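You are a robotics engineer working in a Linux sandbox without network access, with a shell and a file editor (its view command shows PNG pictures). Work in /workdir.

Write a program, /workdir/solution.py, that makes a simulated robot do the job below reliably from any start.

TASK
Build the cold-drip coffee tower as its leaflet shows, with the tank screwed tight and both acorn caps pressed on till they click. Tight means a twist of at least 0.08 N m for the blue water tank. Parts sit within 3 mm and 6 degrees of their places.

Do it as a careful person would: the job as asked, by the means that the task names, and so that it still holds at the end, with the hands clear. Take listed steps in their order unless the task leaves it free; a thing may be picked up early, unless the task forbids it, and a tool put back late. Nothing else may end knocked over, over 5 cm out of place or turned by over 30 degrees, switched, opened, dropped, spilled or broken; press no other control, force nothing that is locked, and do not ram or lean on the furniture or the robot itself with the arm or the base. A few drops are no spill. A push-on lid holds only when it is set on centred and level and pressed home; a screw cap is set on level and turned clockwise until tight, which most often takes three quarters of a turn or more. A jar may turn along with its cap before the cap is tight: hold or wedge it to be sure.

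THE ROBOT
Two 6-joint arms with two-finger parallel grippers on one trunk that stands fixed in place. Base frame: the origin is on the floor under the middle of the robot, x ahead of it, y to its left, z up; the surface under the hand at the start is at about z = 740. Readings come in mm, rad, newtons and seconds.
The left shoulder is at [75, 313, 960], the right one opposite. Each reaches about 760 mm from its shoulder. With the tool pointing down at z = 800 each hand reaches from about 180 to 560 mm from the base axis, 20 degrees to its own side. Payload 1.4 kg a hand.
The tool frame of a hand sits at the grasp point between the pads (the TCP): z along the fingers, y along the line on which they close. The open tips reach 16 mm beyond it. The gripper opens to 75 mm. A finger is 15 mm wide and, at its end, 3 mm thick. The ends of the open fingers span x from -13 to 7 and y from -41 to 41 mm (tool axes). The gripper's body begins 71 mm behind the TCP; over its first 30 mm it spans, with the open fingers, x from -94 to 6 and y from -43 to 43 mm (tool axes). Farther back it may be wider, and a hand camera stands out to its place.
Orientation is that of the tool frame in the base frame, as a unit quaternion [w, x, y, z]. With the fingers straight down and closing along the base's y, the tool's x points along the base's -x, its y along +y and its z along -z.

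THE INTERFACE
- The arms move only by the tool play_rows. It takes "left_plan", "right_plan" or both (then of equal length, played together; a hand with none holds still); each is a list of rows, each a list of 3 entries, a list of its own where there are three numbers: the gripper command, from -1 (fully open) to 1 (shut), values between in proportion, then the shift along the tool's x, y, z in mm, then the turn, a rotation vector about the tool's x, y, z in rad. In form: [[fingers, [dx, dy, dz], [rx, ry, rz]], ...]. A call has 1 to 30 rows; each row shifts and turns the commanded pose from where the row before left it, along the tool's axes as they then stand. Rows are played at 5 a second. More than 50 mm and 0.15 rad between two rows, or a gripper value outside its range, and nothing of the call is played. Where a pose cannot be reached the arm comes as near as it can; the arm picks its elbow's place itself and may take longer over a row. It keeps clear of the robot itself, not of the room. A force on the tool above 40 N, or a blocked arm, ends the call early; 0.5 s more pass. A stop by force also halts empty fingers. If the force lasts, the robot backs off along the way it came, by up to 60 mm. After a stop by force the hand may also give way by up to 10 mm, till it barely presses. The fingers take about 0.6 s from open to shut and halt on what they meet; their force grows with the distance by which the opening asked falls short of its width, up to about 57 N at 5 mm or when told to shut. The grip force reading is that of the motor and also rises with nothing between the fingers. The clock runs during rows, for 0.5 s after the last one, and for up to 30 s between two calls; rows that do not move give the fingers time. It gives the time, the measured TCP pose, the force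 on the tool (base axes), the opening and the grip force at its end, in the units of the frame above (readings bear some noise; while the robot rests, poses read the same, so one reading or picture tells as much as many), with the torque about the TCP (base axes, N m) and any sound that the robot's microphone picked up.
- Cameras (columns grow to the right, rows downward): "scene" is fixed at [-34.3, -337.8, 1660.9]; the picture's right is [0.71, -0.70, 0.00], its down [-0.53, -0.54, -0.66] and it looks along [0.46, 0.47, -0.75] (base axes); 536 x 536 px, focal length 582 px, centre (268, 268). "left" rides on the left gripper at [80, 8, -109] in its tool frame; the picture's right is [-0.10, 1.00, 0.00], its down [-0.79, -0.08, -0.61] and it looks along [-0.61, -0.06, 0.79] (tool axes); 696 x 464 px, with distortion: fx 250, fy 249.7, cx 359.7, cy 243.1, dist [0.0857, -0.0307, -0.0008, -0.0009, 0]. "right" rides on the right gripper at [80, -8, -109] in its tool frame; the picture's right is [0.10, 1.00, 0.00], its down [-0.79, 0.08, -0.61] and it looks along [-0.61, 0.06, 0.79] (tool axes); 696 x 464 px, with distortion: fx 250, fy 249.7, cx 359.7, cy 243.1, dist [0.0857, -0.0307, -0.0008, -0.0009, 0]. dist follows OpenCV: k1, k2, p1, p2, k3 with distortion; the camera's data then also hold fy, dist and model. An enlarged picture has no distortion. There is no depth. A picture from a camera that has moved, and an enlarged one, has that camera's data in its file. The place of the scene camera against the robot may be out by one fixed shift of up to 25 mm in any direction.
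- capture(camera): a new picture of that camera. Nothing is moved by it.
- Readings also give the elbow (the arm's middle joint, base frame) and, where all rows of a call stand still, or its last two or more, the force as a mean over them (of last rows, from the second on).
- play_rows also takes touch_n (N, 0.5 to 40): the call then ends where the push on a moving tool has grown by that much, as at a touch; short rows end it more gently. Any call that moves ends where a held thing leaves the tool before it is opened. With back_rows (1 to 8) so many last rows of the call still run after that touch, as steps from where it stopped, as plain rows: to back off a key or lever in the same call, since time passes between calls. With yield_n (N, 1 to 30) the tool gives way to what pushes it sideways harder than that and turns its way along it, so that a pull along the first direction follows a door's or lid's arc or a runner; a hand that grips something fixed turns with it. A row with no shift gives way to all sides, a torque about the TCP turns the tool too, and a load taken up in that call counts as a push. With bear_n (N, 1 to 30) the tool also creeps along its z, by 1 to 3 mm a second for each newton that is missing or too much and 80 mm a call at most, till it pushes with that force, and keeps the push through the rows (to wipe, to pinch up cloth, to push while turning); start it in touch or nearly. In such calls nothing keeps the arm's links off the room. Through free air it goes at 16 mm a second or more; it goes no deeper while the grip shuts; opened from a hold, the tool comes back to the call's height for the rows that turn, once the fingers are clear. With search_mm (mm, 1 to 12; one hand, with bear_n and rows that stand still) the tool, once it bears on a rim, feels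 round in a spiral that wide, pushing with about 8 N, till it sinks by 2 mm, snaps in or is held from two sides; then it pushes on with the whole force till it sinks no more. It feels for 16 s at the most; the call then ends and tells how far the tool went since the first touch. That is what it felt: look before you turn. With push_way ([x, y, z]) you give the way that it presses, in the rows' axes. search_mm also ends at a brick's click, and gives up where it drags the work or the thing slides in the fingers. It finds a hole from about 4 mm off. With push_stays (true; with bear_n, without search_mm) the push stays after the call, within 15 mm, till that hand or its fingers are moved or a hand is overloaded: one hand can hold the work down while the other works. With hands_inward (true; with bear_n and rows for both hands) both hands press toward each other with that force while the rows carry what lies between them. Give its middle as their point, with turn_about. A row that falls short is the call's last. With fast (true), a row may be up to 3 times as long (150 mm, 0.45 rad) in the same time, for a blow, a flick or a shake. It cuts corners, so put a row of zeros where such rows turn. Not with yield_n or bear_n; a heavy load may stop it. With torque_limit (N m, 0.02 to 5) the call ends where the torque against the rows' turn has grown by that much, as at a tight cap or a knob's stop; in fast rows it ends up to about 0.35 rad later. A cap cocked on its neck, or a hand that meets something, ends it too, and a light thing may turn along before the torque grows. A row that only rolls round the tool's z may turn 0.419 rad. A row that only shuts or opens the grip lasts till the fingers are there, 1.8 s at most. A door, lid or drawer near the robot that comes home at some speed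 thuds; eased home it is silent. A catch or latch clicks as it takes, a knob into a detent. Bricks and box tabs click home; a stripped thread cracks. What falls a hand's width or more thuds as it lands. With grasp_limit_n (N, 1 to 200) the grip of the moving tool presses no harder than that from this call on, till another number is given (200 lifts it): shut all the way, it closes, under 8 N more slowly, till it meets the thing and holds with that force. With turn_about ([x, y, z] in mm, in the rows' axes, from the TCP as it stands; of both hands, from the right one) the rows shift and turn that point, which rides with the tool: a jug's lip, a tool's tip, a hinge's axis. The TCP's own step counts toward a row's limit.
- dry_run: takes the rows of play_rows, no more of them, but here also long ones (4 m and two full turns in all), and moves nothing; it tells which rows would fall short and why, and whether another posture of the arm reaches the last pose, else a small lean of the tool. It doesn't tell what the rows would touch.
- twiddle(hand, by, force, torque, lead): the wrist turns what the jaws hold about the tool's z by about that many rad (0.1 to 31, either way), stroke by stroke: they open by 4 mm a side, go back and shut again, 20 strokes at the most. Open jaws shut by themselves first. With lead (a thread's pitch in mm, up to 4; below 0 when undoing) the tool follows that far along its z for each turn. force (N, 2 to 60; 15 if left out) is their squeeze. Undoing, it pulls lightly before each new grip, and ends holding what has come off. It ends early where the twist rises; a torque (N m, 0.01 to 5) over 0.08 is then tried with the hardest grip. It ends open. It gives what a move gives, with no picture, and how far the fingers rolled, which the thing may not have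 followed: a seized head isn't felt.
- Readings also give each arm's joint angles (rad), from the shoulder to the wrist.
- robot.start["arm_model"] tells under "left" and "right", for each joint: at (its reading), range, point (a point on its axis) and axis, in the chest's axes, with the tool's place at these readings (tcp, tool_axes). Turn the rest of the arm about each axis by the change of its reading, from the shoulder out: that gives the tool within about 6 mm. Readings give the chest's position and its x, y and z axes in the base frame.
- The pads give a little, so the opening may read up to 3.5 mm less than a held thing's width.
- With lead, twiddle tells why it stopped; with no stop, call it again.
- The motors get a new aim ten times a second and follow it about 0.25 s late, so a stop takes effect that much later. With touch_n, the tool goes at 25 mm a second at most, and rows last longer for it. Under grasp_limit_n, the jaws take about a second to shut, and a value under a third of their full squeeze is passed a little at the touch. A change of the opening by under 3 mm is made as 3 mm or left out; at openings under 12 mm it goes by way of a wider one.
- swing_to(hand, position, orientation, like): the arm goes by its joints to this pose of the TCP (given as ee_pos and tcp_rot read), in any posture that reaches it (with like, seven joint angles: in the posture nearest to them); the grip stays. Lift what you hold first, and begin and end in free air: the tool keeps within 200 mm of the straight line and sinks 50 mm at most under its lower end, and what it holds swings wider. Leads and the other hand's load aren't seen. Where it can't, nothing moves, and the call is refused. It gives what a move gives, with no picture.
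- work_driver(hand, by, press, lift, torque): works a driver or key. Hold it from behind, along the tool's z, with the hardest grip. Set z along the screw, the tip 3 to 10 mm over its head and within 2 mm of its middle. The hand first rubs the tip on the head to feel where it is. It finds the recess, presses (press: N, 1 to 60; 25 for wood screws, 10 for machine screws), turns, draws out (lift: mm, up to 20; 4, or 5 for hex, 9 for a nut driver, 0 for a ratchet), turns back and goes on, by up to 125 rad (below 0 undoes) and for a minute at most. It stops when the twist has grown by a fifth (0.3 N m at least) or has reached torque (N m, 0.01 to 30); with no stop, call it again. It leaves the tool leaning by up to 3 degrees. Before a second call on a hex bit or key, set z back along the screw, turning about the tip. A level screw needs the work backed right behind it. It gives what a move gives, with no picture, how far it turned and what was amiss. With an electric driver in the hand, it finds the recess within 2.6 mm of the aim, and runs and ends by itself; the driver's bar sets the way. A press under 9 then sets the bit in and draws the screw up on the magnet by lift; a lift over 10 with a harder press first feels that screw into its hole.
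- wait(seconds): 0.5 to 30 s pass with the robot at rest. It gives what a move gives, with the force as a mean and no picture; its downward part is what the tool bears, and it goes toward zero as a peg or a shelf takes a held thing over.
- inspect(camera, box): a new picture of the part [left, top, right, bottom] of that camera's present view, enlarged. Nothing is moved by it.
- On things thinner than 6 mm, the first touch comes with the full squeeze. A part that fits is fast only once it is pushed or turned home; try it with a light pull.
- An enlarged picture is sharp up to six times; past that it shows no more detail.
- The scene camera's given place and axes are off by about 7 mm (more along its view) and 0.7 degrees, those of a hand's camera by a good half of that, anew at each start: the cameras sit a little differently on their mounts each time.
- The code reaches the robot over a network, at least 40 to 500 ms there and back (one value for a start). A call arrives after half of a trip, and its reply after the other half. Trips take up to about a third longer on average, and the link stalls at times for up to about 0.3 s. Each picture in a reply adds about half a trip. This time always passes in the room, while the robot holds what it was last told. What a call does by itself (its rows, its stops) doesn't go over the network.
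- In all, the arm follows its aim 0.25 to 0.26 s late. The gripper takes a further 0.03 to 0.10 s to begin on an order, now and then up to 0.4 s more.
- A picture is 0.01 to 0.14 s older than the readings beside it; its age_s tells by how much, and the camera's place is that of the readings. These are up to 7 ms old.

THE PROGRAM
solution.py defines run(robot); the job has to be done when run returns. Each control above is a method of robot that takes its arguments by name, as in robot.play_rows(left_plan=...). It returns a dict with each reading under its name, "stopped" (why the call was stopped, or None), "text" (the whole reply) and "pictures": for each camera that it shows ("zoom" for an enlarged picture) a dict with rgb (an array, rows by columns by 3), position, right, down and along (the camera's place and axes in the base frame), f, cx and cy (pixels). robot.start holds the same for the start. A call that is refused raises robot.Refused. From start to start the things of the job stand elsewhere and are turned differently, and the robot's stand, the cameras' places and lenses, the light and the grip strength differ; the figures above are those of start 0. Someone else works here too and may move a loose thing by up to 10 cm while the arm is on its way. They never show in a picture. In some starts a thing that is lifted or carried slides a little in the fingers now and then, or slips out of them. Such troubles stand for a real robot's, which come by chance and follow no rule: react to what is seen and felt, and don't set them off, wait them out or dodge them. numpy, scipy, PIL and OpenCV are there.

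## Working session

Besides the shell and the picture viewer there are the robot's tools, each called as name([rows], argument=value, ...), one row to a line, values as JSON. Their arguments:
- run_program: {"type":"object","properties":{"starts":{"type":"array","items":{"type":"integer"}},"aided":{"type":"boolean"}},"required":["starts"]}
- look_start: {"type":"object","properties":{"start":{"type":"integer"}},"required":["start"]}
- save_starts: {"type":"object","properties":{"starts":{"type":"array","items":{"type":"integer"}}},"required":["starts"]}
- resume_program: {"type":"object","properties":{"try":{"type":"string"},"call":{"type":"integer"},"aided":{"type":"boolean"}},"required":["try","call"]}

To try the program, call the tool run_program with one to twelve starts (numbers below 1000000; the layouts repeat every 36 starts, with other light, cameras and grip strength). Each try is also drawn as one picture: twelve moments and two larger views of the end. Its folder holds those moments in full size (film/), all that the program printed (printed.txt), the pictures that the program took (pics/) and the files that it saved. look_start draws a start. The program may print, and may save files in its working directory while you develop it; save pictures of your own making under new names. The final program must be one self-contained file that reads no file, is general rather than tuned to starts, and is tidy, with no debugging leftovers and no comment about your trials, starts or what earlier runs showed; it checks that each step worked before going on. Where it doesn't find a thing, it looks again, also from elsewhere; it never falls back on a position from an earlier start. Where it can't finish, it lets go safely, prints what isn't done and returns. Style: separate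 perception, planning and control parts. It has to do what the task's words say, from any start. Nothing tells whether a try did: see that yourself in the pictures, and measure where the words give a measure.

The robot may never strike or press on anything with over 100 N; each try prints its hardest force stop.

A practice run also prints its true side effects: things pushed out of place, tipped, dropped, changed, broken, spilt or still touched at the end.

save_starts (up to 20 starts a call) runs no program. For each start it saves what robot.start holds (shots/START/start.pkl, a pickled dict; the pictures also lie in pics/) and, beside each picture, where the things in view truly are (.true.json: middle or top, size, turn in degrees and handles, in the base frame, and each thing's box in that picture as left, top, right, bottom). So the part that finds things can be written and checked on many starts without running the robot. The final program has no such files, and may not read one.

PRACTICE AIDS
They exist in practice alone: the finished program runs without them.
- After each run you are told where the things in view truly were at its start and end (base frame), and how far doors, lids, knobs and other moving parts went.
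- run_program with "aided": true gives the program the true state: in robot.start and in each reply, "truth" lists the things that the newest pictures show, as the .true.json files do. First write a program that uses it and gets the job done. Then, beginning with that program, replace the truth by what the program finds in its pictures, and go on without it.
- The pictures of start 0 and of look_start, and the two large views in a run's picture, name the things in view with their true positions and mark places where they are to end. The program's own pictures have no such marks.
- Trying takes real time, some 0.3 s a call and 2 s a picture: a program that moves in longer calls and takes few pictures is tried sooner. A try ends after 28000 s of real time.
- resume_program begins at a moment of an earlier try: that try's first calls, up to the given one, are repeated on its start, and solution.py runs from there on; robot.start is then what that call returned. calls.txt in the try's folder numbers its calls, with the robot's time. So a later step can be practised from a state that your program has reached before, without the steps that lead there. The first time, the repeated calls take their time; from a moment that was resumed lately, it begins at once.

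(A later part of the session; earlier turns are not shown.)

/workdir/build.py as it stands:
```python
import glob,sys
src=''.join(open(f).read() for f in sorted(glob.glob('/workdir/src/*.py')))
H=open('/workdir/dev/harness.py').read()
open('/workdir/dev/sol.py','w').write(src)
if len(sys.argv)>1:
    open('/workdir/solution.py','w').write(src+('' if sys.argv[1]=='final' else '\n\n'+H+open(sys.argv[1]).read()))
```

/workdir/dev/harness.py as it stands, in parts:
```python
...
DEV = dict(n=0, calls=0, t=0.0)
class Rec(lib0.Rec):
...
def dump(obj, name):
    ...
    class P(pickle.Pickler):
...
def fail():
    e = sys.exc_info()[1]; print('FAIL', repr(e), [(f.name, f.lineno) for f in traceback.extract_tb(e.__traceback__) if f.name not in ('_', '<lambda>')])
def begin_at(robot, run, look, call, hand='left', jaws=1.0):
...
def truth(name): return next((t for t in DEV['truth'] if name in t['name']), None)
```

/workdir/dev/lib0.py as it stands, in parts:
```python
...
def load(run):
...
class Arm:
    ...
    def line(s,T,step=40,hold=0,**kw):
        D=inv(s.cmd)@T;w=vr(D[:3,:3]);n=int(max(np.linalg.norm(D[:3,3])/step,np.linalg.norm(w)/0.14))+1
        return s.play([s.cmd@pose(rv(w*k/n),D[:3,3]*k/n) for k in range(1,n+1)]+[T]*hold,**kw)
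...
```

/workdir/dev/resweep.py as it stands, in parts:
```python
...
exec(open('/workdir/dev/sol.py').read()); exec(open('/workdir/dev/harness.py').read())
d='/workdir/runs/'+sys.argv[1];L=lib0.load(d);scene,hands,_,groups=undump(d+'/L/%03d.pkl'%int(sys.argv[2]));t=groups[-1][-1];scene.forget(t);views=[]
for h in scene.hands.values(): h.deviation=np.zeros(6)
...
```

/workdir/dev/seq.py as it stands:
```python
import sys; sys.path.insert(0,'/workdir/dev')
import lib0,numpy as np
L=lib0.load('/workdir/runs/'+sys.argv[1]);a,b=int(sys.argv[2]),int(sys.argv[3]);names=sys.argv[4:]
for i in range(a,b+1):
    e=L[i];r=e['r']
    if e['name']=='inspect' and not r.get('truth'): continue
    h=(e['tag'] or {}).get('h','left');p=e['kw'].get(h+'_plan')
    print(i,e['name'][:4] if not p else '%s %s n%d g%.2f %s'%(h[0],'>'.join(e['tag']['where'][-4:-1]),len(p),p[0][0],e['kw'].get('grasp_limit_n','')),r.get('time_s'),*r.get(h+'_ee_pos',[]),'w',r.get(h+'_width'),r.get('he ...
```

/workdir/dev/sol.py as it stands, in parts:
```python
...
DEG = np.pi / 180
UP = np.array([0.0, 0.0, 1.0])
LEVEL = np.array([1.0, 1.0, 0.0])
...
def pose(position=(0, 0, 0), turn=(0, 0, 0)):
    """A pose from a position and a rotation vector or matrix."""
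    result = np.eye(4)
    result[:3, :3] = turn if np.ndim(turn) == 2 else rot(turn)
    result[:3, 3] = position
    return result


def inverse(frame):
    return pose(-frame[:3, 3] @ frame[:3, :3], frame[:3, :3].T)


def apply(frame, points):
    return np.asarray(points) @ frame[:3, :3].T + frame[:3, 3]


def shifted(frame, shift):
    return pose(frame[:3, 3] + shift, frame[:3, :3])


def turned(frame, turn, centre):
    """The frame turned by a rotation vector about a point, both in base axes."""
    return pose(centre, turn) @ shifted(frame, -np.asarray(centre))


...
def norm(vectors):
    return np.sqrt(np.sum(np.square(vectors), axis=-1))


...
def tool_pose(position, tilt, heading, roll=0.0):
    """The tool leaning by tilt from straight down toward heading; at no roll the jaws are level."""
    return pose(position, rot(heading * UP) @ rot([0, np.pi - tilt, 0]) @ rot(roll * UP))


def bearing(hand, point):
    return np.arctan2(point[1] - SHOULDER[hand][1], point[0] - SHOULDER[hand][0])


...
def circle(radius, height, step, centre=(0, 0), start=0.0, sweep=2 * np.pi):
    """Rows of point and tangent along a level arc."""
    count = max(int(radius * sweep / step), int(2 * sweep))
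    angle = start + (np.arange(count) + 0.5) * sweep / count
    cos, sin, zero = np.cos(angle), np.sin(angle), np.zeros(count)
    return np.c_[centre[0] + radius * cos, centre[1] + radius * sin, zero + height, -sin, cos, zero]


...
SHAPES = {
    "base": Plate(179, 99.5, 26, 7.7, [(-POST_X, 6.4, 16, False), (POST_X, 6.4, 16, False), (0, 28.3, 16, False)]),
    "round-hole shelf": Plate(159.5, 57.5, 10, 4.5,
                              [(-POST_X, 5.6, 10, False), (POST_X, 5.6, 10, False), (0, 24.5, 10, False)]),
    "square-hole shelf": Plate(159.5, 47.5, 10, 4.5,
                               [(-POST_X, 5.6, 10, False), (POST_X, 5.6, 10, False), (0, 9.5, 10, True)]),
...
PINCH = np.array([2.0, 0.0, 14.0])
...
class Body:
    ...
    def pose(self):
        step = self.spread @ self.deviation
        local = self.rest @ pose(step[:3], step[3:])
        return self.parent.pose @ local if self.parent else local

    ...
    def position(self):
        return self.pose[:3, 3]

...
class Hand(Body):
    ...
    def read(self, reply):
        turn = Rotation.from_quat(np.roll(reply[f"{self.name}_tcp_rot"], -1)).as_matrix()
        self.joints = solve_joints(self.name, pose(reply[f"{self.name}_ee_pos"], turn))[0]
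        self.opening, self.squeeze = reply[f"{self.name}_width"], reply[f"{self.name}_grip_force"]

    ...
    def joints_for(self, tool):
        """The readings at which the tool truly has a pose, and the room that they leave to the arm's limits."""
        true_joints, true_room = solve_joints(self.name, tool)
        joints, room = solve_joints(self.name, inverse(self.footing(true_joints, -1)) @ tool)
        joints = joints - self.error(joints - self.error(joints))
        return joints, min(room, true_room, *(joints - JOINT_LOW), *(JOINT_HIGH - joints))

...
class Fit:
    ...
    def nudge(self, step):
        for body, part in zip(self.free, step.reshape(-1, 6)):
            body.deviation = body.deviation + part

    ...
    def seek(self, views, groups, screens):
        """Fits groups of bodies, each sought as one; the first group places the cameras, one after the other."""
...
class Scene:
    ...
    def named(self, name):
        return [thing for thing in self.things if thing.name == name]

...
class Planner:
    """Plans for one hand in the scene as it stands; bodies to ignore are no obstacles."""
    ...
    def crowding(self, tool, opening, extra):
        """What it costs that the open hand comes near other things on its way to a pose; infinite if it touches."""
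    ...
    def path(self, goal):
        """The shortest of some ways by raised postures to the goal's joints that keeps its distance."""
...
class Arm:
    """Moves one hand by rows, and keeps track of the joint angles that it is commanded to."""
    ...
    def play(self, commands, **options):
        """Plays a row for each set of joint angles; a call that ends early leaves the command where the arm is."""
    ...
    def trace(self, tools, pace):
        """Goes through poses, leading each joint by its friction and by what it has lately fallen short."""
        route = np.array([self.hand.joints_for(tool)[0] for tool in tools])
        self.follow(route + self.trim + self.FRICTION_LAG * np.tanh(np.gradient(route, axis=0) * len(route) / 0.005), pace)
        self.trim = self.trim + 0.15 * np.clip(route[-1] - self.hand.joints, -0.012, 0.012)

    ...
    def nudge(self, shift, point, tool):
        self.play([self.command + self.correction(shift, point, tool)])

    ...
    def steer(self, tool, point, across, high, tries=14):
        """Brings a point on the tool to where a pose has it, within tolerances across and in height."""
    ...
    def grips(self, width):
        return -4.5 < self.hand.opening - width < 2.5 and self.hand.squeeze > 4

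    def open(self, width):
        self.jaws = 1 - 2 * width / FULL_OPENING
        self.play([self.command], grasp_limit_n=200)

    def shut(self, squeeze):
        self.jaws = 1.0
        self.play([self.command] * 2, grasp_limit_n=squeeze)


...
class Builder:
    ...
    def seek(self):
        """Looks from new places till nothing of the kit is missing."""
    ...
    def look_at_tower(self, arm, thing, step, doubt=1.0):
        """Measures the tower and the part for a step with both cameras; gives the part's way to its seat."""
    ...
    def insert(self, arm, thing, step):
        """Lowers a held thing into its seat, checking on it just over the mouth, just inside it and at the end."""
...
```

```bash
cd /workdir && cat > dev/tanks.py <<'EOF'
import sys,glob,re; sys.path.insert(0,'/workdir/dev')
import lib0,numpy as np
thrown={'023_start7':871,'023_start13':902,'023_start14':935,'023_start17':809,'051_start13':863,'053_start52':877,'053_start54':971,'053_start46':864}
rows=[]
for pat in sys.argv[1:]:
  for d in sorted(glob.glob('/workdir/runs/'+pat+'*')):
    n=d.split('/')[-1];txt=open(d+'/out.txt').read()
    if "STEP ('tank'" not in txt: continue
    txt=txt[txt.index("STEP ('tank'"):]; txt=txt.split("FAIL")[0].split("STEP ('lid")[0]
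    hs=[float(m.split()[-1]) for m in re.findall(r'off seat \[([^\]]*)\]',txt)]; hs=[h for h in hs if h<7.5]
    sh=re.findall(r'shut left ([\d.]+) tilt (\d+)',txt)
    L=lib0.load(d);idx=[i for i,e in enumerate(L) if e['name']=='play_rows' and e['tag'] and 'screw_tight' in e['tag']['where'] and i<=thrown.get(n,1e9)]
    if not idx: continue
    op=[i for i in idx if L[i]['tag']['where'][-2]=='open']
    q=np.array([L[i]['r']['left_joint angles'] for i in idx]);z=np.array([L[i]['r']['left_ee_pos'][2] for i in idx])
    T=L[idx[0]]['r']['truth'];g=lambda s:next(t for t in T if s in t['name'])
    dt=np.median([L[i]['r']['time_s']-L[i-1]['r']['time_s']-0.2*len(L[i]['kw']['left_plan'])-0.5 for i in idx if L[i]['tag']['where'][-3]=='turn' and 'time_s' in L[i-1]['r']])
    rows.append((n in thrown,'%-12s %s cyc%2d xy %d %d yaw %4d valve %4d tilt %s w %.1f J3min %.2f z %.0f trip %.2f t %4d h %s'%(n,'THROW' if n in thrown else '     ',len(op),*g('base')['centre'][:2],g('square')['yaw'],g('valve')['yaw'],sh[0][1],np.mean([float(a) for a,b in sh if float(a)>50]),q[:,3].min(),z.mean(),dt,L[idx[0]]['r']['time_s'],' '.join('%.1f'%h for h in hs[:6]))))
for _,r in sorted(rows): print(r)
EOF
python3 dev/tanks.py 023 051 053
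```

```text
023_start0         cyc16 xy 523 222 yaw  -66 valve  -66 tilt 30 w 55.2 J3min 0.90 z 1024 trip 0.20 t 1013 h 6.3 5.7 5.3 4.9 4.4 4.1
023_start11        cyc20 xy 489 236 yaw  -80 valve  -79 tilt 25 w 55.2 J3min 0.94 z 1013 trip 0.40 t 1142 h 6.1 6.0 5.8 5.4 5.2 4.8
023_start18        cyc17 xy 563 202 yaw -118 valve -118 tilt 35 w 54.7 J3min 0.66 z 1023 trip 0.60 t 1405 h 6.0 5.9 5.6 5.3 4.9 4.5
023_start3         cyc16 xy 563 222 yaw -118 valve  -28 tilt 40 w 55.3 J3min 0.74 z 1016 trip 0.30 t 1086 h 6.0 5.9 5.6 5.3 4.8 4.4
023_start4         cyc13 xy 548 220 yaw  -74 valve  -74 tilt 35 w 55.0 J3min 0.76 z 1018 trip 0.10 t 1044 h 6.2 5.8 5.5 5.1 4.8 4.4
023_start6         cyc17 xy 548 207 yaw  -61 valve  -61 tilt 35 w 55.2 J3min 0.74 z 1016 trip 0.20 t 1075 h 6.1 5.9 5.9 5.6 5.2 4.9
051_start1         cyc12 xy 503 230 yaw -105 valve -105 tilt 30 w 55.1 J3min 0.96 z 1015 trip 0.10 t  922 h 4.6 4.5 4.1 3.7 3.3 2.8
051_start14        cyc14 xy 546 242 yaw -118 valve  -28 tilt 35 w 55.1 J3min 0.75 z 1010 trip 0.20 t 1168 h 4.5 4.5 4.2 3.8 3.4 3.1
051_start2         cyc13 xy 538 176 yaw -119 valve  -28 tilt 35 w 55.3 J3min 0.85 z 1016 trip 0.10 t  941 h 4.6 4.5 4.2 3.8 3.5 3.0
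051_start4         cyc12 xy 548 220 yaw  -74 valve  -74 tilt 35 w 55.2 J3min 0.83 z 1016 trip 0.20 t 1192 h 4.7 4.3 4.0 3.6 3.2 2.8
051_start7         cyc12 xy 497 172 yaw -111 valve -111 tilt 30 w 55.2 J3min 0.92 z 1015 trip 0.30 t 1091 h 4.6 4.3 3.9 3.6 3.1 2.7
051_start8         cyc16 xy 494 203 yaw -108 valve -109 tilt 25 w 55.5 J3min 0.90 z 1015 trip 0.30 t 1076 h 4.7 4.4 4.1 3.8 3.5 3.1
053_start36        cyc13 xy 523 222 yaw  -66 valve  -65 tilt 31 w 55.4 J3min 1.01 z 1027 trip 0.20 t 1081 h 4.6 4.3 4.0 3.6 3.2 2.9
053_start39        cyc13 xy 563 222 yaw -119 valve  -29 tilt 40 w 55.3 J3min 0.83 z 1012 trip 0.10 t 1074 h 4.3 4.5 4.1 3.8 3.3 2.9
053_start42        cyc14 xy 548 207 yaw  -62 valve  -62 tilt 35 w 55.1 J3min 0.87 z 1014 trip 0.10 t  999 h 4.6 4.5 4.0 3.7 3.4 3.0
053_start51        cyc12 xy 517 222 yaw  -87 valve  -87 tilt 35 w 55.2 J3min 0.87 z 1009 trip 0.40 t 1220 h 4.3 4.4 3.9 3.5 3.1 2.7
053_start55        cyc15 xy 558 238 yaw  -71 valve  -71 tilt 35 w 55.2 J3min 0.85 z 1023 trip 0.30 t 1517 h 4.7 4.5 4.3 4.0 3.6 3.4
023_start13  THROW cyc 4 xy 515 208 yaw -127 valve  -37 tilt 34 w 55.1 J3min 0.90 z 1011 trip 0.40 t 1226 h 6.1 5.9 5.6 5.2 6.1
023_start14  THROW cyc 1 xy 546 242 yaw -118 valve  -28 tilt 34 w 55.4 J3min 0.76 z 1015 trip 0.20 t 1158 h 6.0 6.0
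023_start17  THROW cyc 1 xy 552 209 yaw  -73 valve  -74 tilt 35 w 55.2 J3min 1.00 z 1019 trip 0.50 t 1273 h 6.3 4.6
023_start7   THROW cyc 3 xy 497 172 yaw -111 valve -111 tilt 30 w 55.2 J3min 0.91 z 1016 trip 0.30 t 1160 h 6.0 5.8 5.4 5.2
051_start13  THROW cyc 7 xy 515 208 yaw -127 valve  -37 tilt 35 w 55.3 J3min 0.90 z 1008 trip 0.40 t 1167 h 4.6 4.4 4.0 3.5 3.1 2.7
053_start52  THROW cyc 2 xy 550 194 yaw  -92 valve  -92 tilt 39 w 55.0 J3min 0.87 z 1021 trip 0.20 t 1135 h 4.6 4.5 5.1
053_start54  THROW cyc 7 xy 563 202 yaw -118 valve -118 tilt 40 w 55.1 J3min 0.83 z 1024 trip 0.10 t 1088 h 4.5 4.5 4.2 3.7 3.2 2.8
```

```bash
cd /workdir && for r in 034 030 039; do echo "== $r"; awk '/^def trial/{f=1} f' runs/${r}_start17/solution.py | head -14 | cut -c1-220; done; grep -n "^def grip" -A2 runs/034_start17/solution.py | cut -c1-200; echo == 049; tail -32 runs/049_start17/solution.py | cut -c1-220
```

```text
== 034
def trial(b,k):
    rng=np.random.default_rng(k); b.grip(0,2,grasp_limit_n=1); b.grip(66)
    for i in range(40):
        a=rng.uniform(-1.5,1.5)+np.pi*i; d=np.array([7*np.cos(a),7*np.sin(a),rng.uniform(-8,4)]); b.out.append('\n'*(i%8==0))
        for _ in range(4):
            r=b.grip(0,3,grasp_limit_n=(1,3)[k])
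            if r['left_width']<57: break
        b.move(d); b.move(-0.3*d); b.note(); b.out.append('w%.1f'%b.r['left_width']); b.grip(66); b.move(-0.7*d,1-2*66/75)
== 030
== 039
def trial(b,k):
    rng=np.random.default_rng(k); b.grip(0,2,grasp_limit_n=1); b.grip(75); b.grip(75,grasp_limit_n=200); g=1-2*53.5/75
    for i in range(32):
        a=rng.uniform(-1.5,1.5)+np.pi*i; d=np.array([7*np.cos(a),7*np.sin(a),rng.uniform(-8,2)]); b.out.append('\n'*(i%8==0))
        b.grip(53.5)
        b.move(d,g); b.move(-0.3*d,g); b.note(); b.out.append('g%.0f'%b.r['left_grip_force']); b.grip(75); b.move(-0.7*d,-1.0)
4:def grip(robot,w,n=1,**k): return robot.play_rows(left_plan=[[1-2*w/75,[0,0,0],[0,0,0]]]*n,**k)
5-from scipy.spatial.transform import Rotation
6-def variant():
== 049
        return b
    def note(s):
        v=next(t for t in s.r['truth'] if 'valve' in t['name']); s.out.append('|%d,%d,%d'%tuple(np.array(v['centre'])-s.c0))
    def grip(s,w,n=1,**k): return s.do('g%d'%w,grip(s.robot,w,n,**k))
    def move(s,d,g=1.0,n=1,**k): return s.do('move',move(s.robot,s.r,d,n,g,**k))
def run(robot):
    B = begin(robot)
    try:
        k = variant(); rng = np.random.default_rng(k); rim_in_tool = np.array([(-10.3, 0, -2.7), (-3.5, 0, 6.5)][k % 3 == 2]); print('VARIANT', k, rim_in_tool)
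        B.survey(); checkpoint(B, 'survey'); S = B.scene; arm = B.arms['left']
        tank, valve = S.named('tank')[0], S.named('valve')[0]; step = DEV['step'] = ('tank', 0)
        S.tower = {('valve', 0): valve}
        def straighten():
            S.stand(valve, valve.pose)
            if step in S.tower: tank.settle(shifted(S.seat(*step)[0], np.clip(tank.position[2] - S.seat(*step)[0][2, 3], 0, 6) * UP), (0.6, 0.6, 1, 0.5, 0.5, 0), valve)
        Scene.straighten = lambda self: straighten()
        tool = Planner(S, arm.hand, [tank, B.hands['right']]).best_grip(tank, B.station(step))
        B.pick(arm, tank, tool)
        B.carry(arm, tank, B.station(step)); B.watch(arm, tank, *S.seat(*step)); B.insert(arm, tank, step); S.tower[step] = tank; S.straighten()
        middle = shifted(B.tool_for(arm, tank, step, 0), -S.seat(*step)[0][:3, 3]); foot = inverse(middle)[:3, 3]
        tool = pose(tank.position) @ middle; arm.bear(3, foot, tool)
        for _ in range(2): tool = arm.turn(-10 * DEG, foot, tool)
        arm.ease(); arm.open(FULL_OPENING); B.look_at_tower(arm, tank, step); checkpoint(B, 'on')
        for i in range(45):
            if i % 15 == 1: B.look_at_tower(arm, tank, step)
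            rim = tank.position + 60.7 * UP
            tool = tool_pose(rim, 34.7 * DEG, bearing('left', rim) + rng.uniform(-12, 12) * DEG) @ pose(-rim_in_tool)
            arm.steer(tool, PINCH, 1.2, 1.0, tries=5); v = truth('valve'); arm.shut(12); p = arm.hand.pose; w = arm.hand.opening
            arm.nudge(rng.uniform(-2, 2, 3), PINCH, tool); p = arm.hand.pose; v2 = truth('valve'); arm.open(FULL_OPENING); v3 = truth('valve')
            print('CYCLE', i, apply(inverse(p), rim), w, 'hand %.1f' % norm(arm.hand.pose[:3, 3] - p[:3, 3]), v['yaw'], v2['yaw'], v3['yaw'], arm.heard)
            if arm.heard or abs(w - 55.5) > 2 or v3['tilt'] > 5: print('BOOM'); break
    except Exception: fail()
```

```bash
cd /workdir
cat > dev/t11.py <<'EOF'

def job():
    import fcntl
    with open('/workdir/dev/variants.txt', 'r+') as f:
        fcntl.flock(f, fcntl.LOCK_EX); lines = f.read().split('\n'); f.seek(0); f.truncate(); f.write('\n'.join(lines[1:]))
    return eval('dict(%s)' % lines[0])
BEDS = {'52': ('053_start52', 123, 876), '54': ('053_start54', 132, 970)}
class Boom(Exception): pass
def run(robot):
    real = sys.stdout; V = job(); B = begin_at(robot, *BEDS[os.getcwd().split('start')[-1]]); S = B.scene; arm = B.arms['left']
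    DEV['truth'] = robot.start['truth']; step = DEV['step'] = ('tank', 0); tank = S.tower[step]; rng = np.random.default_rng(V.get('seed', 0))
    state = dict(i=-1, T=DEV['truth'], geo=None); off = np.zeros(3)
    def say(*a): print(*a); print(*a, file=real)
    def geo():
        v = np.array(truth('valve')['centre']); rim = np.r_[v[:2] + off[:2], tank.position[2] + 60.7]
        return apply(inverse(arm.hand.pose), rim), np.arccos(-arm.hand.pose[2, 2]) / DEG, np.arcsin(arm.hand.pose[2, 1]) / DEG
    def chk(label):
        A, C = state['T'], DEV['truth']; state['T'] = C
        j = max(abs((p['yaw'] - q['yaw'] + 180) % 360 - 180) for p, q in zip(A, C) if 'post' not in p['name']), max(norm(np.subtract(p['centre'], q['centre'])) for p, q in zip(A, C))
        g = geo(); print('G', state['i'], label, g[0], '%.0f %.1f' % g[1:], '%d/%d' % j)
        if j[0] > 6 or j[1] > 12 or B.sounds:
            say('JOLT', state['i'], label, '%d/%d' % j, *B.sounds, 'rim', state['geo'][0], 'tilt %.0f lean %.1f' % state['geo'][1:])
            if j[1] > 12 or B.sounds or truth('square')['tilt'] > 2: raise Boom
        state['geo'] = g
    say(V); state['geo'] = geo()
    try:
        arm.nudge(rng.uniform(-1, 1, 3), PINCH, arm.hand.pose); arm.shut(4); arm.open(75); chk('first'); B.look_at_tower(arm, tank, step)
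        off = tank.position - truth('valve')['centre']; head = bearing('left', tank.position) + V.get('head', -10) * DEG
        def target():
            v = np.array(truth('valve')['centre']); rim = np.r_[v[:2] + off[:2], tank.position[2] + 60.7]; t = V['tilt'] * DEG
            return tool_pose(rim - V['below'] * UP, t, head) @ pose(-np.array([V['pinch'][0], 0, V['pinch'][1]]))
        h0 = np.arctan2(arm.hand.pose[1, 2], arm.hand.pose[0, 2])
        arm.trace([turned(arm.hand.pose, a * UP, tank.position) for a in np.linspace(0, head - h0, 10)], Arm.BRISK)
        say('room %.2f' % arm.hand.joints_for(target())[1], 'crowd %.1f' % Planner(S, arm.hand, [tank]).crowding(target(), 70, []))
        for i in range(V.get('n', 60)):
            state['i'] = i; tool = target(); arm.steer(tool, PINCH, 1.5, 2.0, tries=4); chk('steer')
            arm.shut(15); chk('shut')
            if not arm.grips(56.1): say('NO GRIP', i); break
            foot = apply(inverse(tool), tank.position); a = rng.uniform(0, 7); d = np.array([5 * np.cos(a), 5 * np.sin(a), rng.uniform(-6, 1)]) * V.get('harsh', 1)
            goal = shifted(turned(tool, -rng.uniform(2, 8) * DEG * UP, tank.position), d)
            arm.play([arm.command + arm.hand.joints_for(goal)[0] - arm.hand.joints_for(tool)[0]]); chk('move')
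            arm.open(70); chk('open')
        else: say('NONE in', i + 1)
    except Boom: pass
    except Exception as e: fail(); say('EXC', state['i'], str(e)[:100])
EOF
printf "tilt=39,below=20,pinch=(2,14),seed=1\ntilt=39,below=20,pinch=(2,14),seed=2\n" > dev/variants.txt; python3 build.py dev/t11.py
```

```text
(no output)
```

resume_program(try="053_start52", call=876, aided=true)

```text
start 52: the program ran to its end; ended at 1176 s after 5 calls; force stops 1, the hardest at 74 N; side effects: tower dish on the floor; tower upper0 on the floor; tower cap0 on the floor; tower cap1 on the floor; tower valve on the floor; tower tank on the floor; picture: runs/054_start52/film.png
truly, at the start (base frame, mm): tower base middle [550.0, 194.0, 753.0], turned -92.0 degrees; cork pad middle [489.0, 622.0, 756.0], turned -104.0 degrees; small carafe middle [360.0, 509.0, 770.0], turned -105.0 degrees; carafe funnel middle [369.0, 425.0, 750.0], turned -84.0 degrees; two-pin post middle [647.0, 9.0, 809.0], turned -83.0 degrees; two-pin post middle [655.0, -51.0, 809.0], turned -83.0 degrees; round-hole shelf middle [480.0, 490.0, 757.0], turned -97.0 degrees; brass collar middle [396.0, 311.0, 747.0], turned -57.0 degrees; amber brew cup middle [443.0, 169.0, 770.0], turned -85.0 degrees; stemmed filter middle [317.0, 205.0, 765.0], turned -73.0 degrees; drip dish middle [355.0, 64.0, 747.0], turned -105.0 degrees; socket post middle [663.0, -110.0, 798.0], turned -83.0 degrees; socket post middle [670.0, -170.0, 798.0], turned -83.0 degrees; square-hole shelf middle [573.0, 478.0, 757.0], turned -97.0 degrees; drip valve middle [493.0, -9.0, 772.0], turned -83.0 degrees; tank lid middle [340.0, -165.0, 752.0], turned -56.0 degrees
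truly, at the end (base frame, mm): tower base middle [560.0, 212.0, 753.0], turned -54.0 degrees; cork pad middle [560.0, 212.0, 754.0], turned -78.0 degrees; small carafe middle [544.0, 202.0, 792.0], turned -97.0 degrees; carafe funnel middle [442.0, 226.0, 770.0], turned -122.0 degrees; two-pin post middle [336.0, 315.0, 754.0], turned -136.0 degrees; two-pin post middle [402.0, 33.0, 752.0], turned -56.0 degrees; round-hole shelf middle [416.0, -347.0, 748.0], turned -12.0 degrees; brass collar middle [416.0, -349.0, 755.0], turned 25.0 degrees; amber brew cup middle [417.0, -340.0, 770.0], turned 16.0 degrees; drip dish middle [-500.0, 364.0, 46.0], turned 162.0 degrees; socket post middle [-292.0, -2032.0, 45.0], turned -123.0 degrees; socket post middle [343.0, -493.0, 764.0], turned -152.0 degrees; square-hole shelf middle [386.0, -548.0, 764.0], turned 164.0 degrees; drip valve middle [294.0, -443.0, 759.0], turned -1.0 degrees; tank lid middle [226.0, 44.0, 666.0], turned 27.0 degrees; acorn cap middle [-310.0, -294.0, 48.0], turned 75.0 degrees
{'tilt': 39, 'below': 20, 'pinch': (2, 14), 'seed': 1}
EXC -1 the left arm stopped: stopped in row 1 (left hand): the force on the tool passed its limit at 74 N (
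```

resume_program(try="053_start54", call=970, aided=true)

```text
start 54: the program ran to its end; ended at 1270 s after 10 calls; force stops 1, the hardest at 88 N; side effects: tower filter on the floor; tower upper0 on the floor; tower upper1 on the floor; tower top on the floor; tower cap0 on the floor; tower cap1 on the floor; picture: runs/055_start54/film.png
truly, at the start (base frame, mm): tower base middle [563.0, 202.0, 753.0], turned -118.0 degrees; cork pad middle [372.0, 606.0, 756.0], turned -123.0 degrees; small carafe middle [345.0, 517.0, 770.0], turned -95.0 degrees; carafe funnel middle [365.0, 393.0, 750.0], turned -83.0 degrees; two-pin post middle [621.0, 12.0, 809.0], turned -86.0 degrees; two-pin post middle [625.0, -48.0, 809.0], turned -86.0 degrees; round-hole shelf middle [493.0, 477.0, 757.0], turned -77.0 degrees; brass collar middle [412.0, 312.0, 747.0], turned -100.0 degrees; amber brew cup middle [370.0, 220.0, 770.0], turned -97.0 degrees; stemmed filter middle [414.0, 136.0, 765.0], turned -88.0 degrees; drip dish middle [383.0, 56.0, 747.0], turned -94.0 degrees; socket post middle [629.0, -108.0, 798.0], turned -86.0 degrees; socket post middle [633.0, -168.0, 798.0], turned -86.0 degrees; square-hole shelf middle [584.0, 498.0, 757.0], turned -77.0 degrees; drip valve middle [507.0, -16.0, 772.0], turned -106.0 degrees; tank lid middle [460.0, -222.0, 752.0], turned -89.0 degrees
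truly, at the end (base frame, mm): tower base middle [561.0, 203.0, 753.0], turned -116.0 degrees; cork pad middle [561.0, 203.0, 754.0], turned -163.0 degrees; small carafe middle [562.0, 203.0, 789.0], turned -142.0 degrees; carafe funnel middle [458.0, 306.0, 750.0], turned -55.0 degrees; two-pin post middle [592.0, 259.0, 813.0], turned -59.0 degrees; two-pin post middle [536.0, 144.0, 813.0], turned -59.0 degrees; round-hole shelf middle [566.0, 201.0, 855.0], turned -116.0 degrees; brass collar middle [380.0, 142.0, 754.0], turned 15.0 degrees; amber brew cup middle [363.0, 21.0, 775.0], turned -53.0 degrees; stemmed filter middle [325.0, -17.0, 784.0], turned -95.0 degrees; drip dish middle [473.0, 46.0, 784.0], turned -131.0 degrees; socket post middle [2061.0, -1079.0, 1070.0], turned 36.0 degrees; socket post middle [1971.0, -988.0, 1053.0], turned 60.0 degrees; square-hole shelf middle [2030.0, -1027.0, 1026.0], turned 135.0 degrees; drip valve middle [1855.0, -660.0, 778.0], turned -98.0 degrees; tank lid middle [460.0, -222.0, 752.0], turned -89.0 degrees
{'tilt': 39, 'below': 20, 'pinch': (2, 14), 'seed': 2}
room 0.23 crowd 0.0
EXC 0 the left arm stopped: stopped in row 1 (left hand): the force on the tool passed its limit at 88 N (
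```

```bash
cd /workdir; cut -c1-200 runs/055_start54/out.txt | head; python3 dev/seq.py 054_start52 1 3 square valve | cut -c1-200; python3 dev/seq.py 055_start54 1 12 square valve 2>&1| cut -c1-200 | head -14
```

```text
{'tilt': 39, 'below': 20, 'pinch': (2, 14), 'seed': 2}
   shut left 55.5 tilt 41 head -61 hand moved [ 0.7 -1.3 -0.8  0.4  0.3 -0.2]
G -1 first [-11.1  -1.3  -7.6] 41 -0.3 0/1
  look 1 c5 t1260 cpu3.7 tank sup 0.52 moved [-0.5 -0.3 -1.5  0.3  0.  -0.1] tower 0 0 0 0 0 0 0 0 0 0 70 89 49 90 76 off seat [ 0.  -0.1  2. ] tilt 0.3 hand 1.2 1.9
room 0.23 crowd 0.0
   steer 1 True [ 0.1  0.4 -1.4] rot [-0.   0.1  0.2]
G 0 steer [-11.5  -0.4  -2.6] 39 -0.1 0/0
   TEXT 8 stopped in row 1 (left hand): the force on the tool passed its limit at 88 N (the readings are from after the stop); the commanded pose is now the measured one ['heard: thud, thud', 'stops s
FAIL Setback('the left arm stopped: stopped in row 1 (left hand): the force on the tool passed its limit at 88 N (the readings are from after the stop); the commanded pose is now the measured one') [(
EXC 0 the left arm stopped: stopped in row 1 (left hand): the force on the tool passed its limit at 88 N (
1 l <module>>run>nudge n1 g1.00  1173.6 548.6 202.5 1021.1 w 54.7  squar:551,194,951/-93/0 drip :551,194,948/-95/1
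2 l <module>>run>shut n2 g1.00 4 1174.7 548.6 202.6 1021.2 w 55.0  squar:551,194,951/-93/0 drip :551,194,948/-95/1
3 l <module>>run>open n1 g-1.00 200 1176.2 566.5 216.7 1039.1 w 74.9 pop, pop, thud, thud, thud, thud squar:403,-526,765/169/93 drip :300,-397,766/-7/59
1 l <module>>run>nudge n1 g1.00  1257.9 560.8 205.8 1019.1 w 55.2  squar:562,202,951/-119/0 drip :562,202,948/-121/1
2 l <module>>run>shut n2 g1.00 4 1258.9 559.2 206.1 1019.1 w 55.5  squar:561,202,951/-119/0 drip :561,202,948/-121/1
3 l <module>>run>open n1 g-1.00 200 1260.0 559.2 206.1 1019.1 w 75.0  squar:562,202,951/-119/0 drip :562,202,948/-121/0
4 insp None w None  squar:562,202,951/-119/0 drip :562,202,948/-121/0
5 insp None w None  squar:562,202,951/-119/0 drip :562,202,948/-121/0
6 l run>trace>follow n8 g-1.00  1266.5 558.2 203.3 1022.3 w 75.0  squar:562,202,951/-119/0 drip :562,202,948/-121/0
7 l slide>trace>follow n4 g-1.00  1267.9 556.6 202.9 1023.7 w 75.0  squar:562,202,951/-119/0 drip :562,202,948/-121/0
8 l <module>>run>shut n2 g1.00 15 1269.8 540.5 214.8 1017.5 w 61.8 thud, thud squar:1847,-871,1090/107/160 drip :1718,-567,885/159/67
Traceback (most recent call last):
  File "/workdir/dev/seq.py", line 5, in <module>
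    e=L[i];r=e['r']
      ~^^^
IndexError: list index out of range
```

```bash
cd /workdir && python3 build.py && cat > dev/rims.py <<'EOF'
import sys,glob,re,pickle; sys.path.insert(0,'/workdir/dev')
import lib0,numpy as np, sol; from sol import *
class U(pickle.Unpickler):
    def persistent_load(s,k): return SHAPES[k]
thrown={'023_start7':871,'023_start13':902,'023_start14':935,'023_start17':809,'051_start13':863,'053_start52':877,'053_start54':971,'053_start46':864}
rows=[]
for pat in sys.argv[1:]:
  for d in sorted(glob.glob('/workdir/runs/'+pat+'*')):
    n=d.split('/')[-1];txt=open(d+'/out.txt').read()
    if "STEP ('tank'" not in txt: continue
    txt=txt[txt.index("STEP ('tank'"):]; txt=txt.split("FAIL")[0].split("STEP ('lid")[0]
    looks=[(int(a),int(b)) for a,b in re.findall(r'look (\d+) c(\d+) .*tank.*off seat',txt)]
    L=lib0.load(d)
    for i,e in enumerate(L):
        if e['name']=='play_rows' and e['tag'] and 'screw_tight' in e['tag']['where'] and i<=thrown.get(n,1e9) and (e['tag']['where'][-2] in ('open','shut') or i==thrown.get(n)):
            k=max(a for a,c in looks if c<i); c=dict(looks)[k]
            try: S=U(open(d+'/L/%03d.pkl'%(k+1),'rb')).load()[0]
            except Exception as ex: continue
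            h=S.hands['left'];tank=S.named('tank')[0];kind=e['tag']['where'][-2];r=L[i-1]['r'];h.read(r)
            v=lambda r:np.array(next(t for t in r['truth'] if 'valve' in t['name'])['centre'])
            rim=tank.position+60.7*UP+1.3*(v(r)-v(L[c]['r']))*LEVEL
            rows.append((n,i,kind,i==thrown.get(n),apply(inverse(h.pose),rim),np.arccos(-h.pose[2,2])/DEG,np.arcsin(h.pose[2,1])/DEG))
pickle.dump(rows,open('/tmp/rims.pkl','wb'))
for n in dict.fromkeys(r[0] for r in rows):
    R=[r for r in rows if r[0]==n];P=np.array([r[4] for r in R])
    print('%-12s n%2d x %5.1f+-%.1f z %5.1f+-%.1f tilt %.0f lean %.1f+-%.1f'%(n,len(R),P[:,0].mean(),P[:,0].std(),P[:,2].mean(),P[:,2].std(),np.mean([r[5] for r in R]),np.mean([r[6] for r in R]),np.std([r[6] for r in R])),*['THROW %s %.1f %.1f %.1f lean %.1f'%(r[2],*r[4],r[6]) for r in R if r[3]])
EOF
python3 dev/rims.py 023 051 053 2>&1 | tail -30
```

```text
023_start0   n31 x  -5.7+-1.6 z  -6.2+-1.6 tilt 30 lean -0.2+-0.2
023_start11  n39 x  -4.6+-1.6 z  -4.8+-1.1 tilt 24 lean -0.4+-0.2
023_start13  n 7 x  -8.7+-1.3 z  -3.4+-0.5 tilt 34 lean -0.6+-0.3 THROW open -8.9 0.9 -4.0 lean -0.2
023_start14  n 1 x  -7.9+-0.0 z  -1.2+-0.0 tilt 34 lean -0.7+-0.0
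023_start17  n 1 x  -7.9+-0.0 z  -5.6+-0.0 tilt 34 lean -0.1+-0.0 THROW open -7.9 -0.1 -5.6 lean -0.1
023_start18  n33 x  -8.3+-1.3 z  -3.9+-1.6 tilt 35 lean -0.0+-0.2
023_start3   n31 x -10.1+-1.5 z   0.2+-2.3 tilt 40 lean -0.1+-0.4
023_start4   n25 x  -7.3+-2.5 z  -4.1+-2.1 tilt 34 lean -0.2+-0.2
023_start6   n33 x  -6.5+-1.0 z  -3.5+-1.8 tilt 34 lean -0.5+-0.2
023_start7   n 5 x  -8.0+-1.3 z  -5.8+-0.8 tilt 30 lean -0.4+-0.2 THROW open -7.4 -0.2 -6.9 lean -0.3
051_start1   n23 x  -8.7+-2.7 z  -3.5+-2.2 tilt 30 lean -0.3+-0.2
051_start13  n15 x -10.6+-1.5 z  -4.4+-1.1 tilt 36 lean -0.7+-0.3 THROW follow -12.4 -0.2 -4.1 lean -0.3
051_start14  n27 x  -9.4+-1.0 z  -1.5+-1.0 tilt 35 lean 0.0+-0.2
051_start2   n25 x  -8.6+-1.2 z  -3.7+-1.4 tilt 37 lean 0.1+-0.2
051_start4   n23 x -10.6+-0.8 z  -5.2+-1.2 tilt 35 lean 0.1+-0.2
051_start7   n23 x  -6.4+-1.2 z  -4.0+-1.4 tilt 30 lean -0.2+-0.2
051_start8   n31 x  -5.9+-0.9 z  -4.0+-1.0 tilt 24 lean -1.7+-0.2
053_start36  n25 x  -2.7+-1.4 z  -5.6+-1.4 tilt 32 lean 0.1+-0.2
053_start39  n25 x -12.9+-1.4 z  -2.0+-1.1 tilt 43 lean 0.6+-0.2
053_start42  n27 x -10.3+-0.8 z  -2.1+-1.1 tilt 38 lean 0.3+-0.3
053_start51  n23 x  -9.8+-1.1 z  -1.9+-1.2 tilt 35 lean -0.1+-0.4
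053_start52  n 3 x -12.4+-0.7 z  -2.8+-0.7 tilt 40 lean -0.1+-0.0 THROW open -12.2 1.0 -3.7 lean -0.1
053_start54  n13 x -10.2+-1.3 z  -2.5+-1.4 tilt 41 lean 0.0+-0.2 THROW open -12.6 0.9 -5.7 lean -0.1
053_start55  n29 x  -6.4+-1.1 z  -2.1+-1.4 tilt 35 lean -0.3+-0.2
```

```bash
cd /workdir && python3 - <<'EOF'
import pickle,numpy as np,cv2
rows=pickle.load(open('/tmp/rims.pkl','rb'))
im=np.full((620,620,3),255,np.uint8);s=16;f=lambda x,z:(int(450+x*s),int(280+z*s))
for k in range(-25,20,5):
    cv2.line(im,f(k,-17),f(k,20),(225,225,225));cv2.line(im,f(-28,k),f(10,k),(225,225,225));cv2.putText(im,str(k),f(k,20.5),0,0.4,(0,0,0));cv2.putText(im,str(k),f(-28,k),0,0.4,(0,0,0))
cv2.polylines(im,[np.array([f(*p) for p in [(7,-11),(7,16),(-5,16),(-19,0),(-27,-11)]])],True,(0,0,0))
for r in rows:
    if not r[3]: cv2.circle(im,f(r[4][0],r[4][2]),2,(200,100,0) if r[2]=='open' else (0,170,0),-1)
for p in [(r[4][0],r[4][2]) for r in rows if r[3]]+[(-11.5,-2.6),(-10.3,-2.7)]: cv2.circle(im,f(*p),6,(0,0,255),2)
cv2.imwrite('/tmp/rims.png',im)
EOF
```

```text
(no output)
```

View /tmp/rims.png

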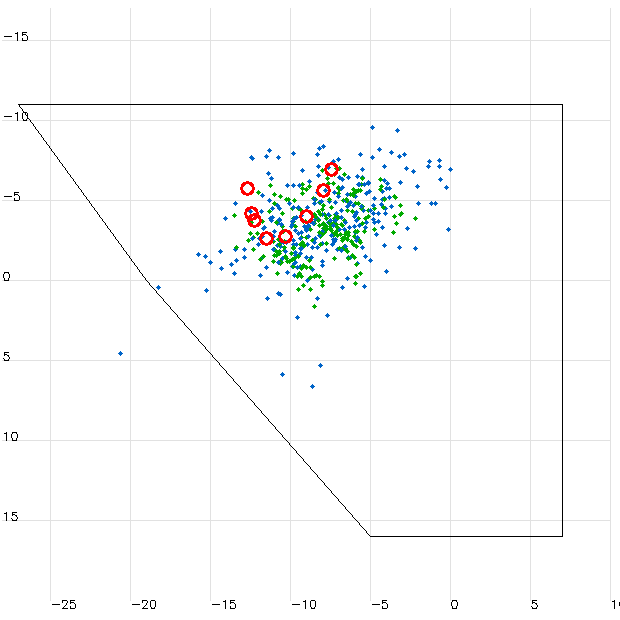

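```bash
cd /workdir && printf "tilt=39,below=9,pinch=(2,14),seed=2,n=40\ntilt=39,below=9,pinch=(2,14),seed=3,n=40\n" > dev/variants.txt
```

```text
(no output)
```

resume_program(try="053_start54", call=970, aided=true)

```text
start 54: the program ran to its end; ended at 1269 s after 10 calls; force stops 1, the hardest at 90 N; side effects: none; picture: runs/056_start54/film.png
truly, at the start (base frame, mm): tower base middle [563.0, 202.0, 753.0], turned -118.0 degrees; cork pad middle [372.0, 606.0, 756.0], turned -123.0 degrees; small carafe middle [345.0, 517.0, 770.0], turned -95.0 degrees; carafe funnel middle [365.0, 393.0, 750.0], turned -83.0 degrees; two-pin post middle [621.0, 12.0, 809.0], turned -86.0 degrees; two-pin post middle [625.0, -48.0, 809.0], turned -86.0 degrees; round-hole shelf middle [493.0, 477.0, 757.0], turned -77.0 degrees; brass collar middle [412.0, 312.0, 747.0], turned -100.0 degrees; amber brew cup middle [370.0, 220.0, 770.0], turned -97.0 degrees; stemmed filter middle [414.0, 136.0, 765.0], turned -88.0 degrees; drip dish middle [383.0, 56.0, 747.0], turned -94.0 degrees; socket post middle [629.0, -108.0, 798.0], turned -86.0 degrees; socket post middle [633.0, -168.0, 798.0], turned -86.0 degrees; square-hole shelf middle [584.0, 498.0, 757.0], turned -77.0 degrees; drip valve middle [507.0, -16.0, 772.0], turned -106.0 degrees; tank lid middle [460.0, -222.0, 752.0], turned -89.0 degrees
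truly, at the end (base frame, mm): tower base middle [560.0, 196.0, 753.0], turned -119.0 degrees; cork pad middle [560.0, 195.0, 754.0], turned -167.0 degrees; small carafe middle [560.0, 195.0, 789.0], turned -145.0 degrees; carafe funnel middle [452.0, 307.0, 750.0], turned -59.0 degrees; two-pin post middle [592.0, 252.0, 813.0], turned -63.0 degrees; two-pin post middle [529.0, 141.0, 813.0], turned -85.0 degrees; round-hole shelf middle [562.0, 197.0, 856.0], turned -119.0 degrees; brass collar middle [522.0, 257.0, 809.0], turned -74.0 degrees; amber brew cup middle [508.0, 254.0, 816.0], turned -65.0 degrees; stemmed filter middle [491.0, 255.0, 814.0], turned 22.0 degrees; drip dish middle [532.0, 351.0, 772.0], turned 47.0 degrees; socket post middle [530.0, 277.0, 785.0], turned 130.0 degrees; socket post middle [463.0, 182.0, 840.0], turned -180.0 degrees; square-hole shelf middle [464.0, 240.0, 794.0], turned -125.0 degrees; drip valve middle [464.0, 240.0, 794.0], turned -121.0 degrees; tank lid middle [460.0, -222.0, 752.0], turned -89.0 degrees
{'tilt': 39, 'below': 9, 'pinch': (2, 14), 'seed': 2, 'n': 40}
room 0.22 crowd 0.0
EXC 0 the left arm stopped: stopped in row 1 (left hand): the force on the tool passed its limit at 90 N (
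```

```bash
cd /workdir; grep "^G" runs/056_start54/out.txt | head; python3 dev/seq.py 056_start54 6 8 square valve 2>&1| cut -c1-200 | head -14
```

```text
G -1 first [-11.2  -1.3  -7.6] 41 -0.3 0/1
G 0 steer [-3.7 -0.8  5.8] 39 -0.1 0/0
6 l run>trace>follow n8 g-1.00  1266.1 558.3 203.7 1021.8 w 75.0  squar:562,202,951/-119/0 drip :562,202,948/-121/0
7 l slide>trace>follow n4 g-1.00  1267.5 557.4 203.2 1035.2 w 75.0  squar:562,202,951/-119/0 drip :562,202,948/-121/0
8 l <module>>run>shut n2 g1.00 15 1269.2 564.4 214.3 1038.4 w 69.2 thud squar:467,240,795/-125/118 drip :467,240,795/-121/112
```

```bash
cd /workdir && python3 - <<'EOF'
s=open('dev/t11.py').read()
a=s.index("        def target():"); b=s.index("    except Boom: pass")
s=s[:a]+'''        def target(tilt, below, px, pz, dh, lean):
            v = np.array(truth('valve')['centre']); rim = np.r_[v[:2] + off[:2], tank.position[2] + 60.7]
            return pose(rim - below * UP, (head + dh * DEG) * UP) @ pose(turn=(lean * DEG, 0, 0)) @ tool_pose((0, 0, 0), tilt * DEG, 0) @ pose((-px, 0, -pz))
        h0 = np.arctan2(arm.hand.pose[1, 2], arm.hand.pose[0, 2])
        arm.trace([turned(arm.hand.pose, a * UP, tank.position) for a in np.linspace(0, head - h0, 10)], Arm.BRISK)
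        for i, g in enumerate(V['grips']):
            state['i'] = (i, g); tool = target(*g)
            if arm.hand.joints_for(tool)[1] < 0.03 or Planner(S, arm.hand, [tank]).crowding(tool, 75, []) > 3: say('skip', g); continue
            arm.steer(tool, PINCH, 1.0, 2.0, tries=4); chk('steer')
            arm.shut(V.get('squeeze', 15)); chk('shut')
            if not arm.grips(56.1): say('NO GRIP', i); break
            if V.get('harsh'):
                a = rng.uniform(0, 7); d = np.array([5 * np.cos(a), 5 * np.sin(a), rng.uniform(-6, 1)]) * V['harsh']
                goal = shifted(turned(tool, -rng.uniform(0, V.get('turn', 0)) * DEG * UP, tank.position), d)
                arm.play([arm.command + arm.hand.joints_for(goal)[0] - arm.hand.joints_for(tool)[0]]); chk('move')
            arm.open(75); chk('open')
        else: say('NONE in', i + 1)
'''+s[b:]
s=s.replace("say(V); ","").replace("str(e)[:100])","str(e)[-130:-80], state['geo'])")
open('dev/t11.py','w').write(s)
EOF
python3 build.py dev/t11.py; cat > dev/variants.txt <<'EOF'
seed=2,grips=[(60,30,0,5,d,0) for d in (0,3,6,9,12)]+[(39,20,-4,10,d,0) for d in (0,3,6,9,12)]+[(39,20,2,14,0,l) for l in (3,-3)]+[(39,20,2,14,d,0) for d in (12,9,6,3,0,0,0,0)]
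EOF
```

```text
(no output)
```

resume_program(try="053_start54", call=970, aided=true)

```text
start 54: the program ran to its end; ended at 1333 s after 48 calls; force stops 1, the hardest at 40 N; side effects: tower tank is still touched; picture: runs/057_start54/film.png
truly, at the start (base frame, mm): tower base middle [563.0, 202.0, 753.0], turned -118.0 degrees; cork pad middle [372.0, 606.0, 756.0], turned -123.0 degrees; small carafe middle [345.0, 517.0, 770.0], turned -95.0 degrees; carafe funnel middle [365.0, 393.0, 750.0], turned -83.0 degrees; two-pin post middle [621.0, 12.0, 809.0], turned -86.0 degrees; two-pin post middle [625.0, -48.0, 809.0], turned -86.0 degrees; round-hole shelf middle [493.0, 477.0, 757.0], turned -77.0 degrees; brass collar middle [412.0, 312.0, 747.0], turned -100.0 degrees; amber brew cup middle [370.0, 220.0, 770.0], turned -97.0 degrees; stemmed filter middle [414.0, 136.0, 765.0], turned -88.0 degrees; drip dish middle [383.0, 56.0, 747.0], turned -94.0 degrees; socket post middle [629.0, -108.0, 798.0], turned -86.0 degrees; socket post middle [633.0, -168.0, 798.0], turned -86.0 degrees; square-hole shelf middle [584.0, 498.0, 757.0], turned -77.0 degrees; drip valve middle [507.0, -16.0, 772.0], turned -106.0 degrees; tank lid middle [460.0, -222.0, 752.0], turned -89.0 degrees
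truly, at the end (base frame, mm): tower base middle [563.0, 202.0, 753.0], turned -118.0 degrees; cork pad middle [563.0, 202.0, 754.0], turned -166.0 degrees; small carafe middle [564.0, 202.0, 789.0], turned -144.0 degrees; carafe funnel middle [458.0, 306.0, 750.0], turned -55.0 degrees; two-pin post middle [527.0, 149.0, 814.0], turned -85.0 degrees; round-hole shelf middle [553.0, 208.0, 855.0], turned -118.0 degrees; brass collar middle [551.0, 209.0, 864.0], turned -114.0 degrees; amber brew cup middle [548.0, 212.0, 877.0], turned -92.0 degrees; stemmed filter middle [548.0, 213.0, 876.0], turned -69.0 degrees; drip dish middle [560.0, 225.0, 916.0], turned -53.0 degrees; socket post middle [572.0, 271.0, 913.0], turned -32.0 degrees; socket post middle [510.0, 158.0, 913.0], turned -46.0 degrees; square-hole shelf middle [532.0, 220.0, 950.0], turned -119.0 degrees; drip valve middle [532.0, 220.0, 948.0], turned -119.0 degrees; tank lid middle [460.0, -222.0, 752.0], turned -89.0 degrees; acorn cap middle [559.0, 277.0, 964.0], turned -60.0 degrees
EXC (11, (39, 20, 2, 14, 0, -3))  the force on the tool passed its limit at 40 N (t (array([-11.2,  -0.9,  -1.7]), np.float64(39.167839498739994), np.float64(-3.106668546990287))
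```

```bash
cd /workdir; grep "^G.*shut\|shut left" runs/057_start54/out.txt | paste - - | cut -c1-190; python3 dev/seq.py 057_start54 44 46 square valve 2>&1| cut -c1-200 | head -14
```

```text
   shut left 55.5 tilt 41 head -61 hand moved [ 0.8 -1.2 -0.9  0.3  0.3 -0.2]	   shut left 55.5 tilt 60 head -21 hand moved [-0.3 -0.8  0.6  0.1 -0.5 -0.1]
G (0, (60, 30, 0, 5, 0, 0)) shut [-26.1   0.2 -10.2] 60 -0.1 0/0	   shut left 55.5 tilt 60 head -18 hand moved [-0.1 -0.8  0.2  0.2 -0.   0. ]
G (1, (60, 30, 0, 5, 3, 0)) shut [-26.8   1.3 -10.6] 60 -0.2 1/2	   shut left 55.2 tilt 60 head -15 hand moved [-0.6 -1.2  0.7 -0.4 -0.1  0.1]
G (2, (60, 30, 0, 5, 6, 0)) shut [-26.2   1.6 -10.7] 60 0.1 0/1	   shut left 54.8 tilt 60 head -12 hand moved [ 0.  -0.2 -0.  -0.  -0.  -0.3]
G (3, (60, 30, 0, 5, 9, 0)) shut [-27.7   1.2 -10.9] 60 -0.0 0/2	   shut left 54.5 tilt 60 head -9 hand moved [-0.6 -0.7  0.4  0.2 -0.2 -0.1]
G (4, (60, 30, 0, 5, 12, 0)) shut [-26.1   1.  -10.8] 60 -0.0 1/1	   shut left 55.5 tilt 39 head -21 hand moved [-1.4 -0.3 -2.1  0.1  0.2 -0.1]
G (5, (39, 20, -4, 10, 0, 0)) shut [-15.1  -0.3  -4.2] 39 -0.2 0/0	   shut left 55.5 tilt 39 head -18 hand moved [ 0.  -1.2 -0.   0.2 -0.   0. ]
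G (6, (39, 20, -4, 10, 3, 0)) shut [-16.2   2.   -5.9] 39 0.0 0/1	   shut left 55.5 tilt 39 head -15 hand moved [-1.7 -1.5 -0.4  0.3 -0.2 -0.1]
G (7, (39, 20, -4, 10, 6, 0)) shut [-14.6   0.5  -5. ] 39 -0.1 0/0	   shut left 55.0 tilt 39 head -12 hand moved [ 2.1 -1.   1.7  0.2  0.2  0.1]
G (8, (39, 20, -4, 10, 9, 0)) shut [-18.8   1.2  -7.4] 39 0.1 0/0	   shut left 54.8 tilt 39 head -9 hand moved [-0.7 -0.9 -0.5  0.  -0.1 -0.2]
G (9, (39, 20, -4, 10, 12, 0)) shut [-15.6   0.9  -5.3] 39 -0.1 0/1	   shut left 56.2 tilt 39 head -17 hand moved [-1.6  0.4  0.   0.1 -0.4  0.2]
G (10, (39, 20, 2, 14, 0, 3)) shut [-10.4   0.4  -2.2] 39 3.1 0/0	
44 l <module>>run>open n1 g-1.00 200 1329.2 558.0 203.2 1024.8 w 75.0  squar:563,203,951/-119/0 drip :563,203,948/-119/0
45 l slide>trace>follow n5 g-1.00  1330.8 557.3 204.4 1024.5 w 75.0  squar:563,203,951/-119/0 drip :563,203,948/-119/0
46 l <module>>run>shut n2 g1.00 15 1332.8 570.7 197.9 1046.3 w 48.0  squar:537,217,951/-115/13 drip :538,217,949/-115/18
```

```bash
cd /workdir && cat > dev/variants.txt <<'EOF'
seed=2,harsh=0.7,grips=[(39,20,-4,10,(d*7)%30-15,0) for d in range(50)]+[(39,20,2,14,(d*7)%30-15,0) for d in range(30)]
EOF
```

```text
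(no output)
```

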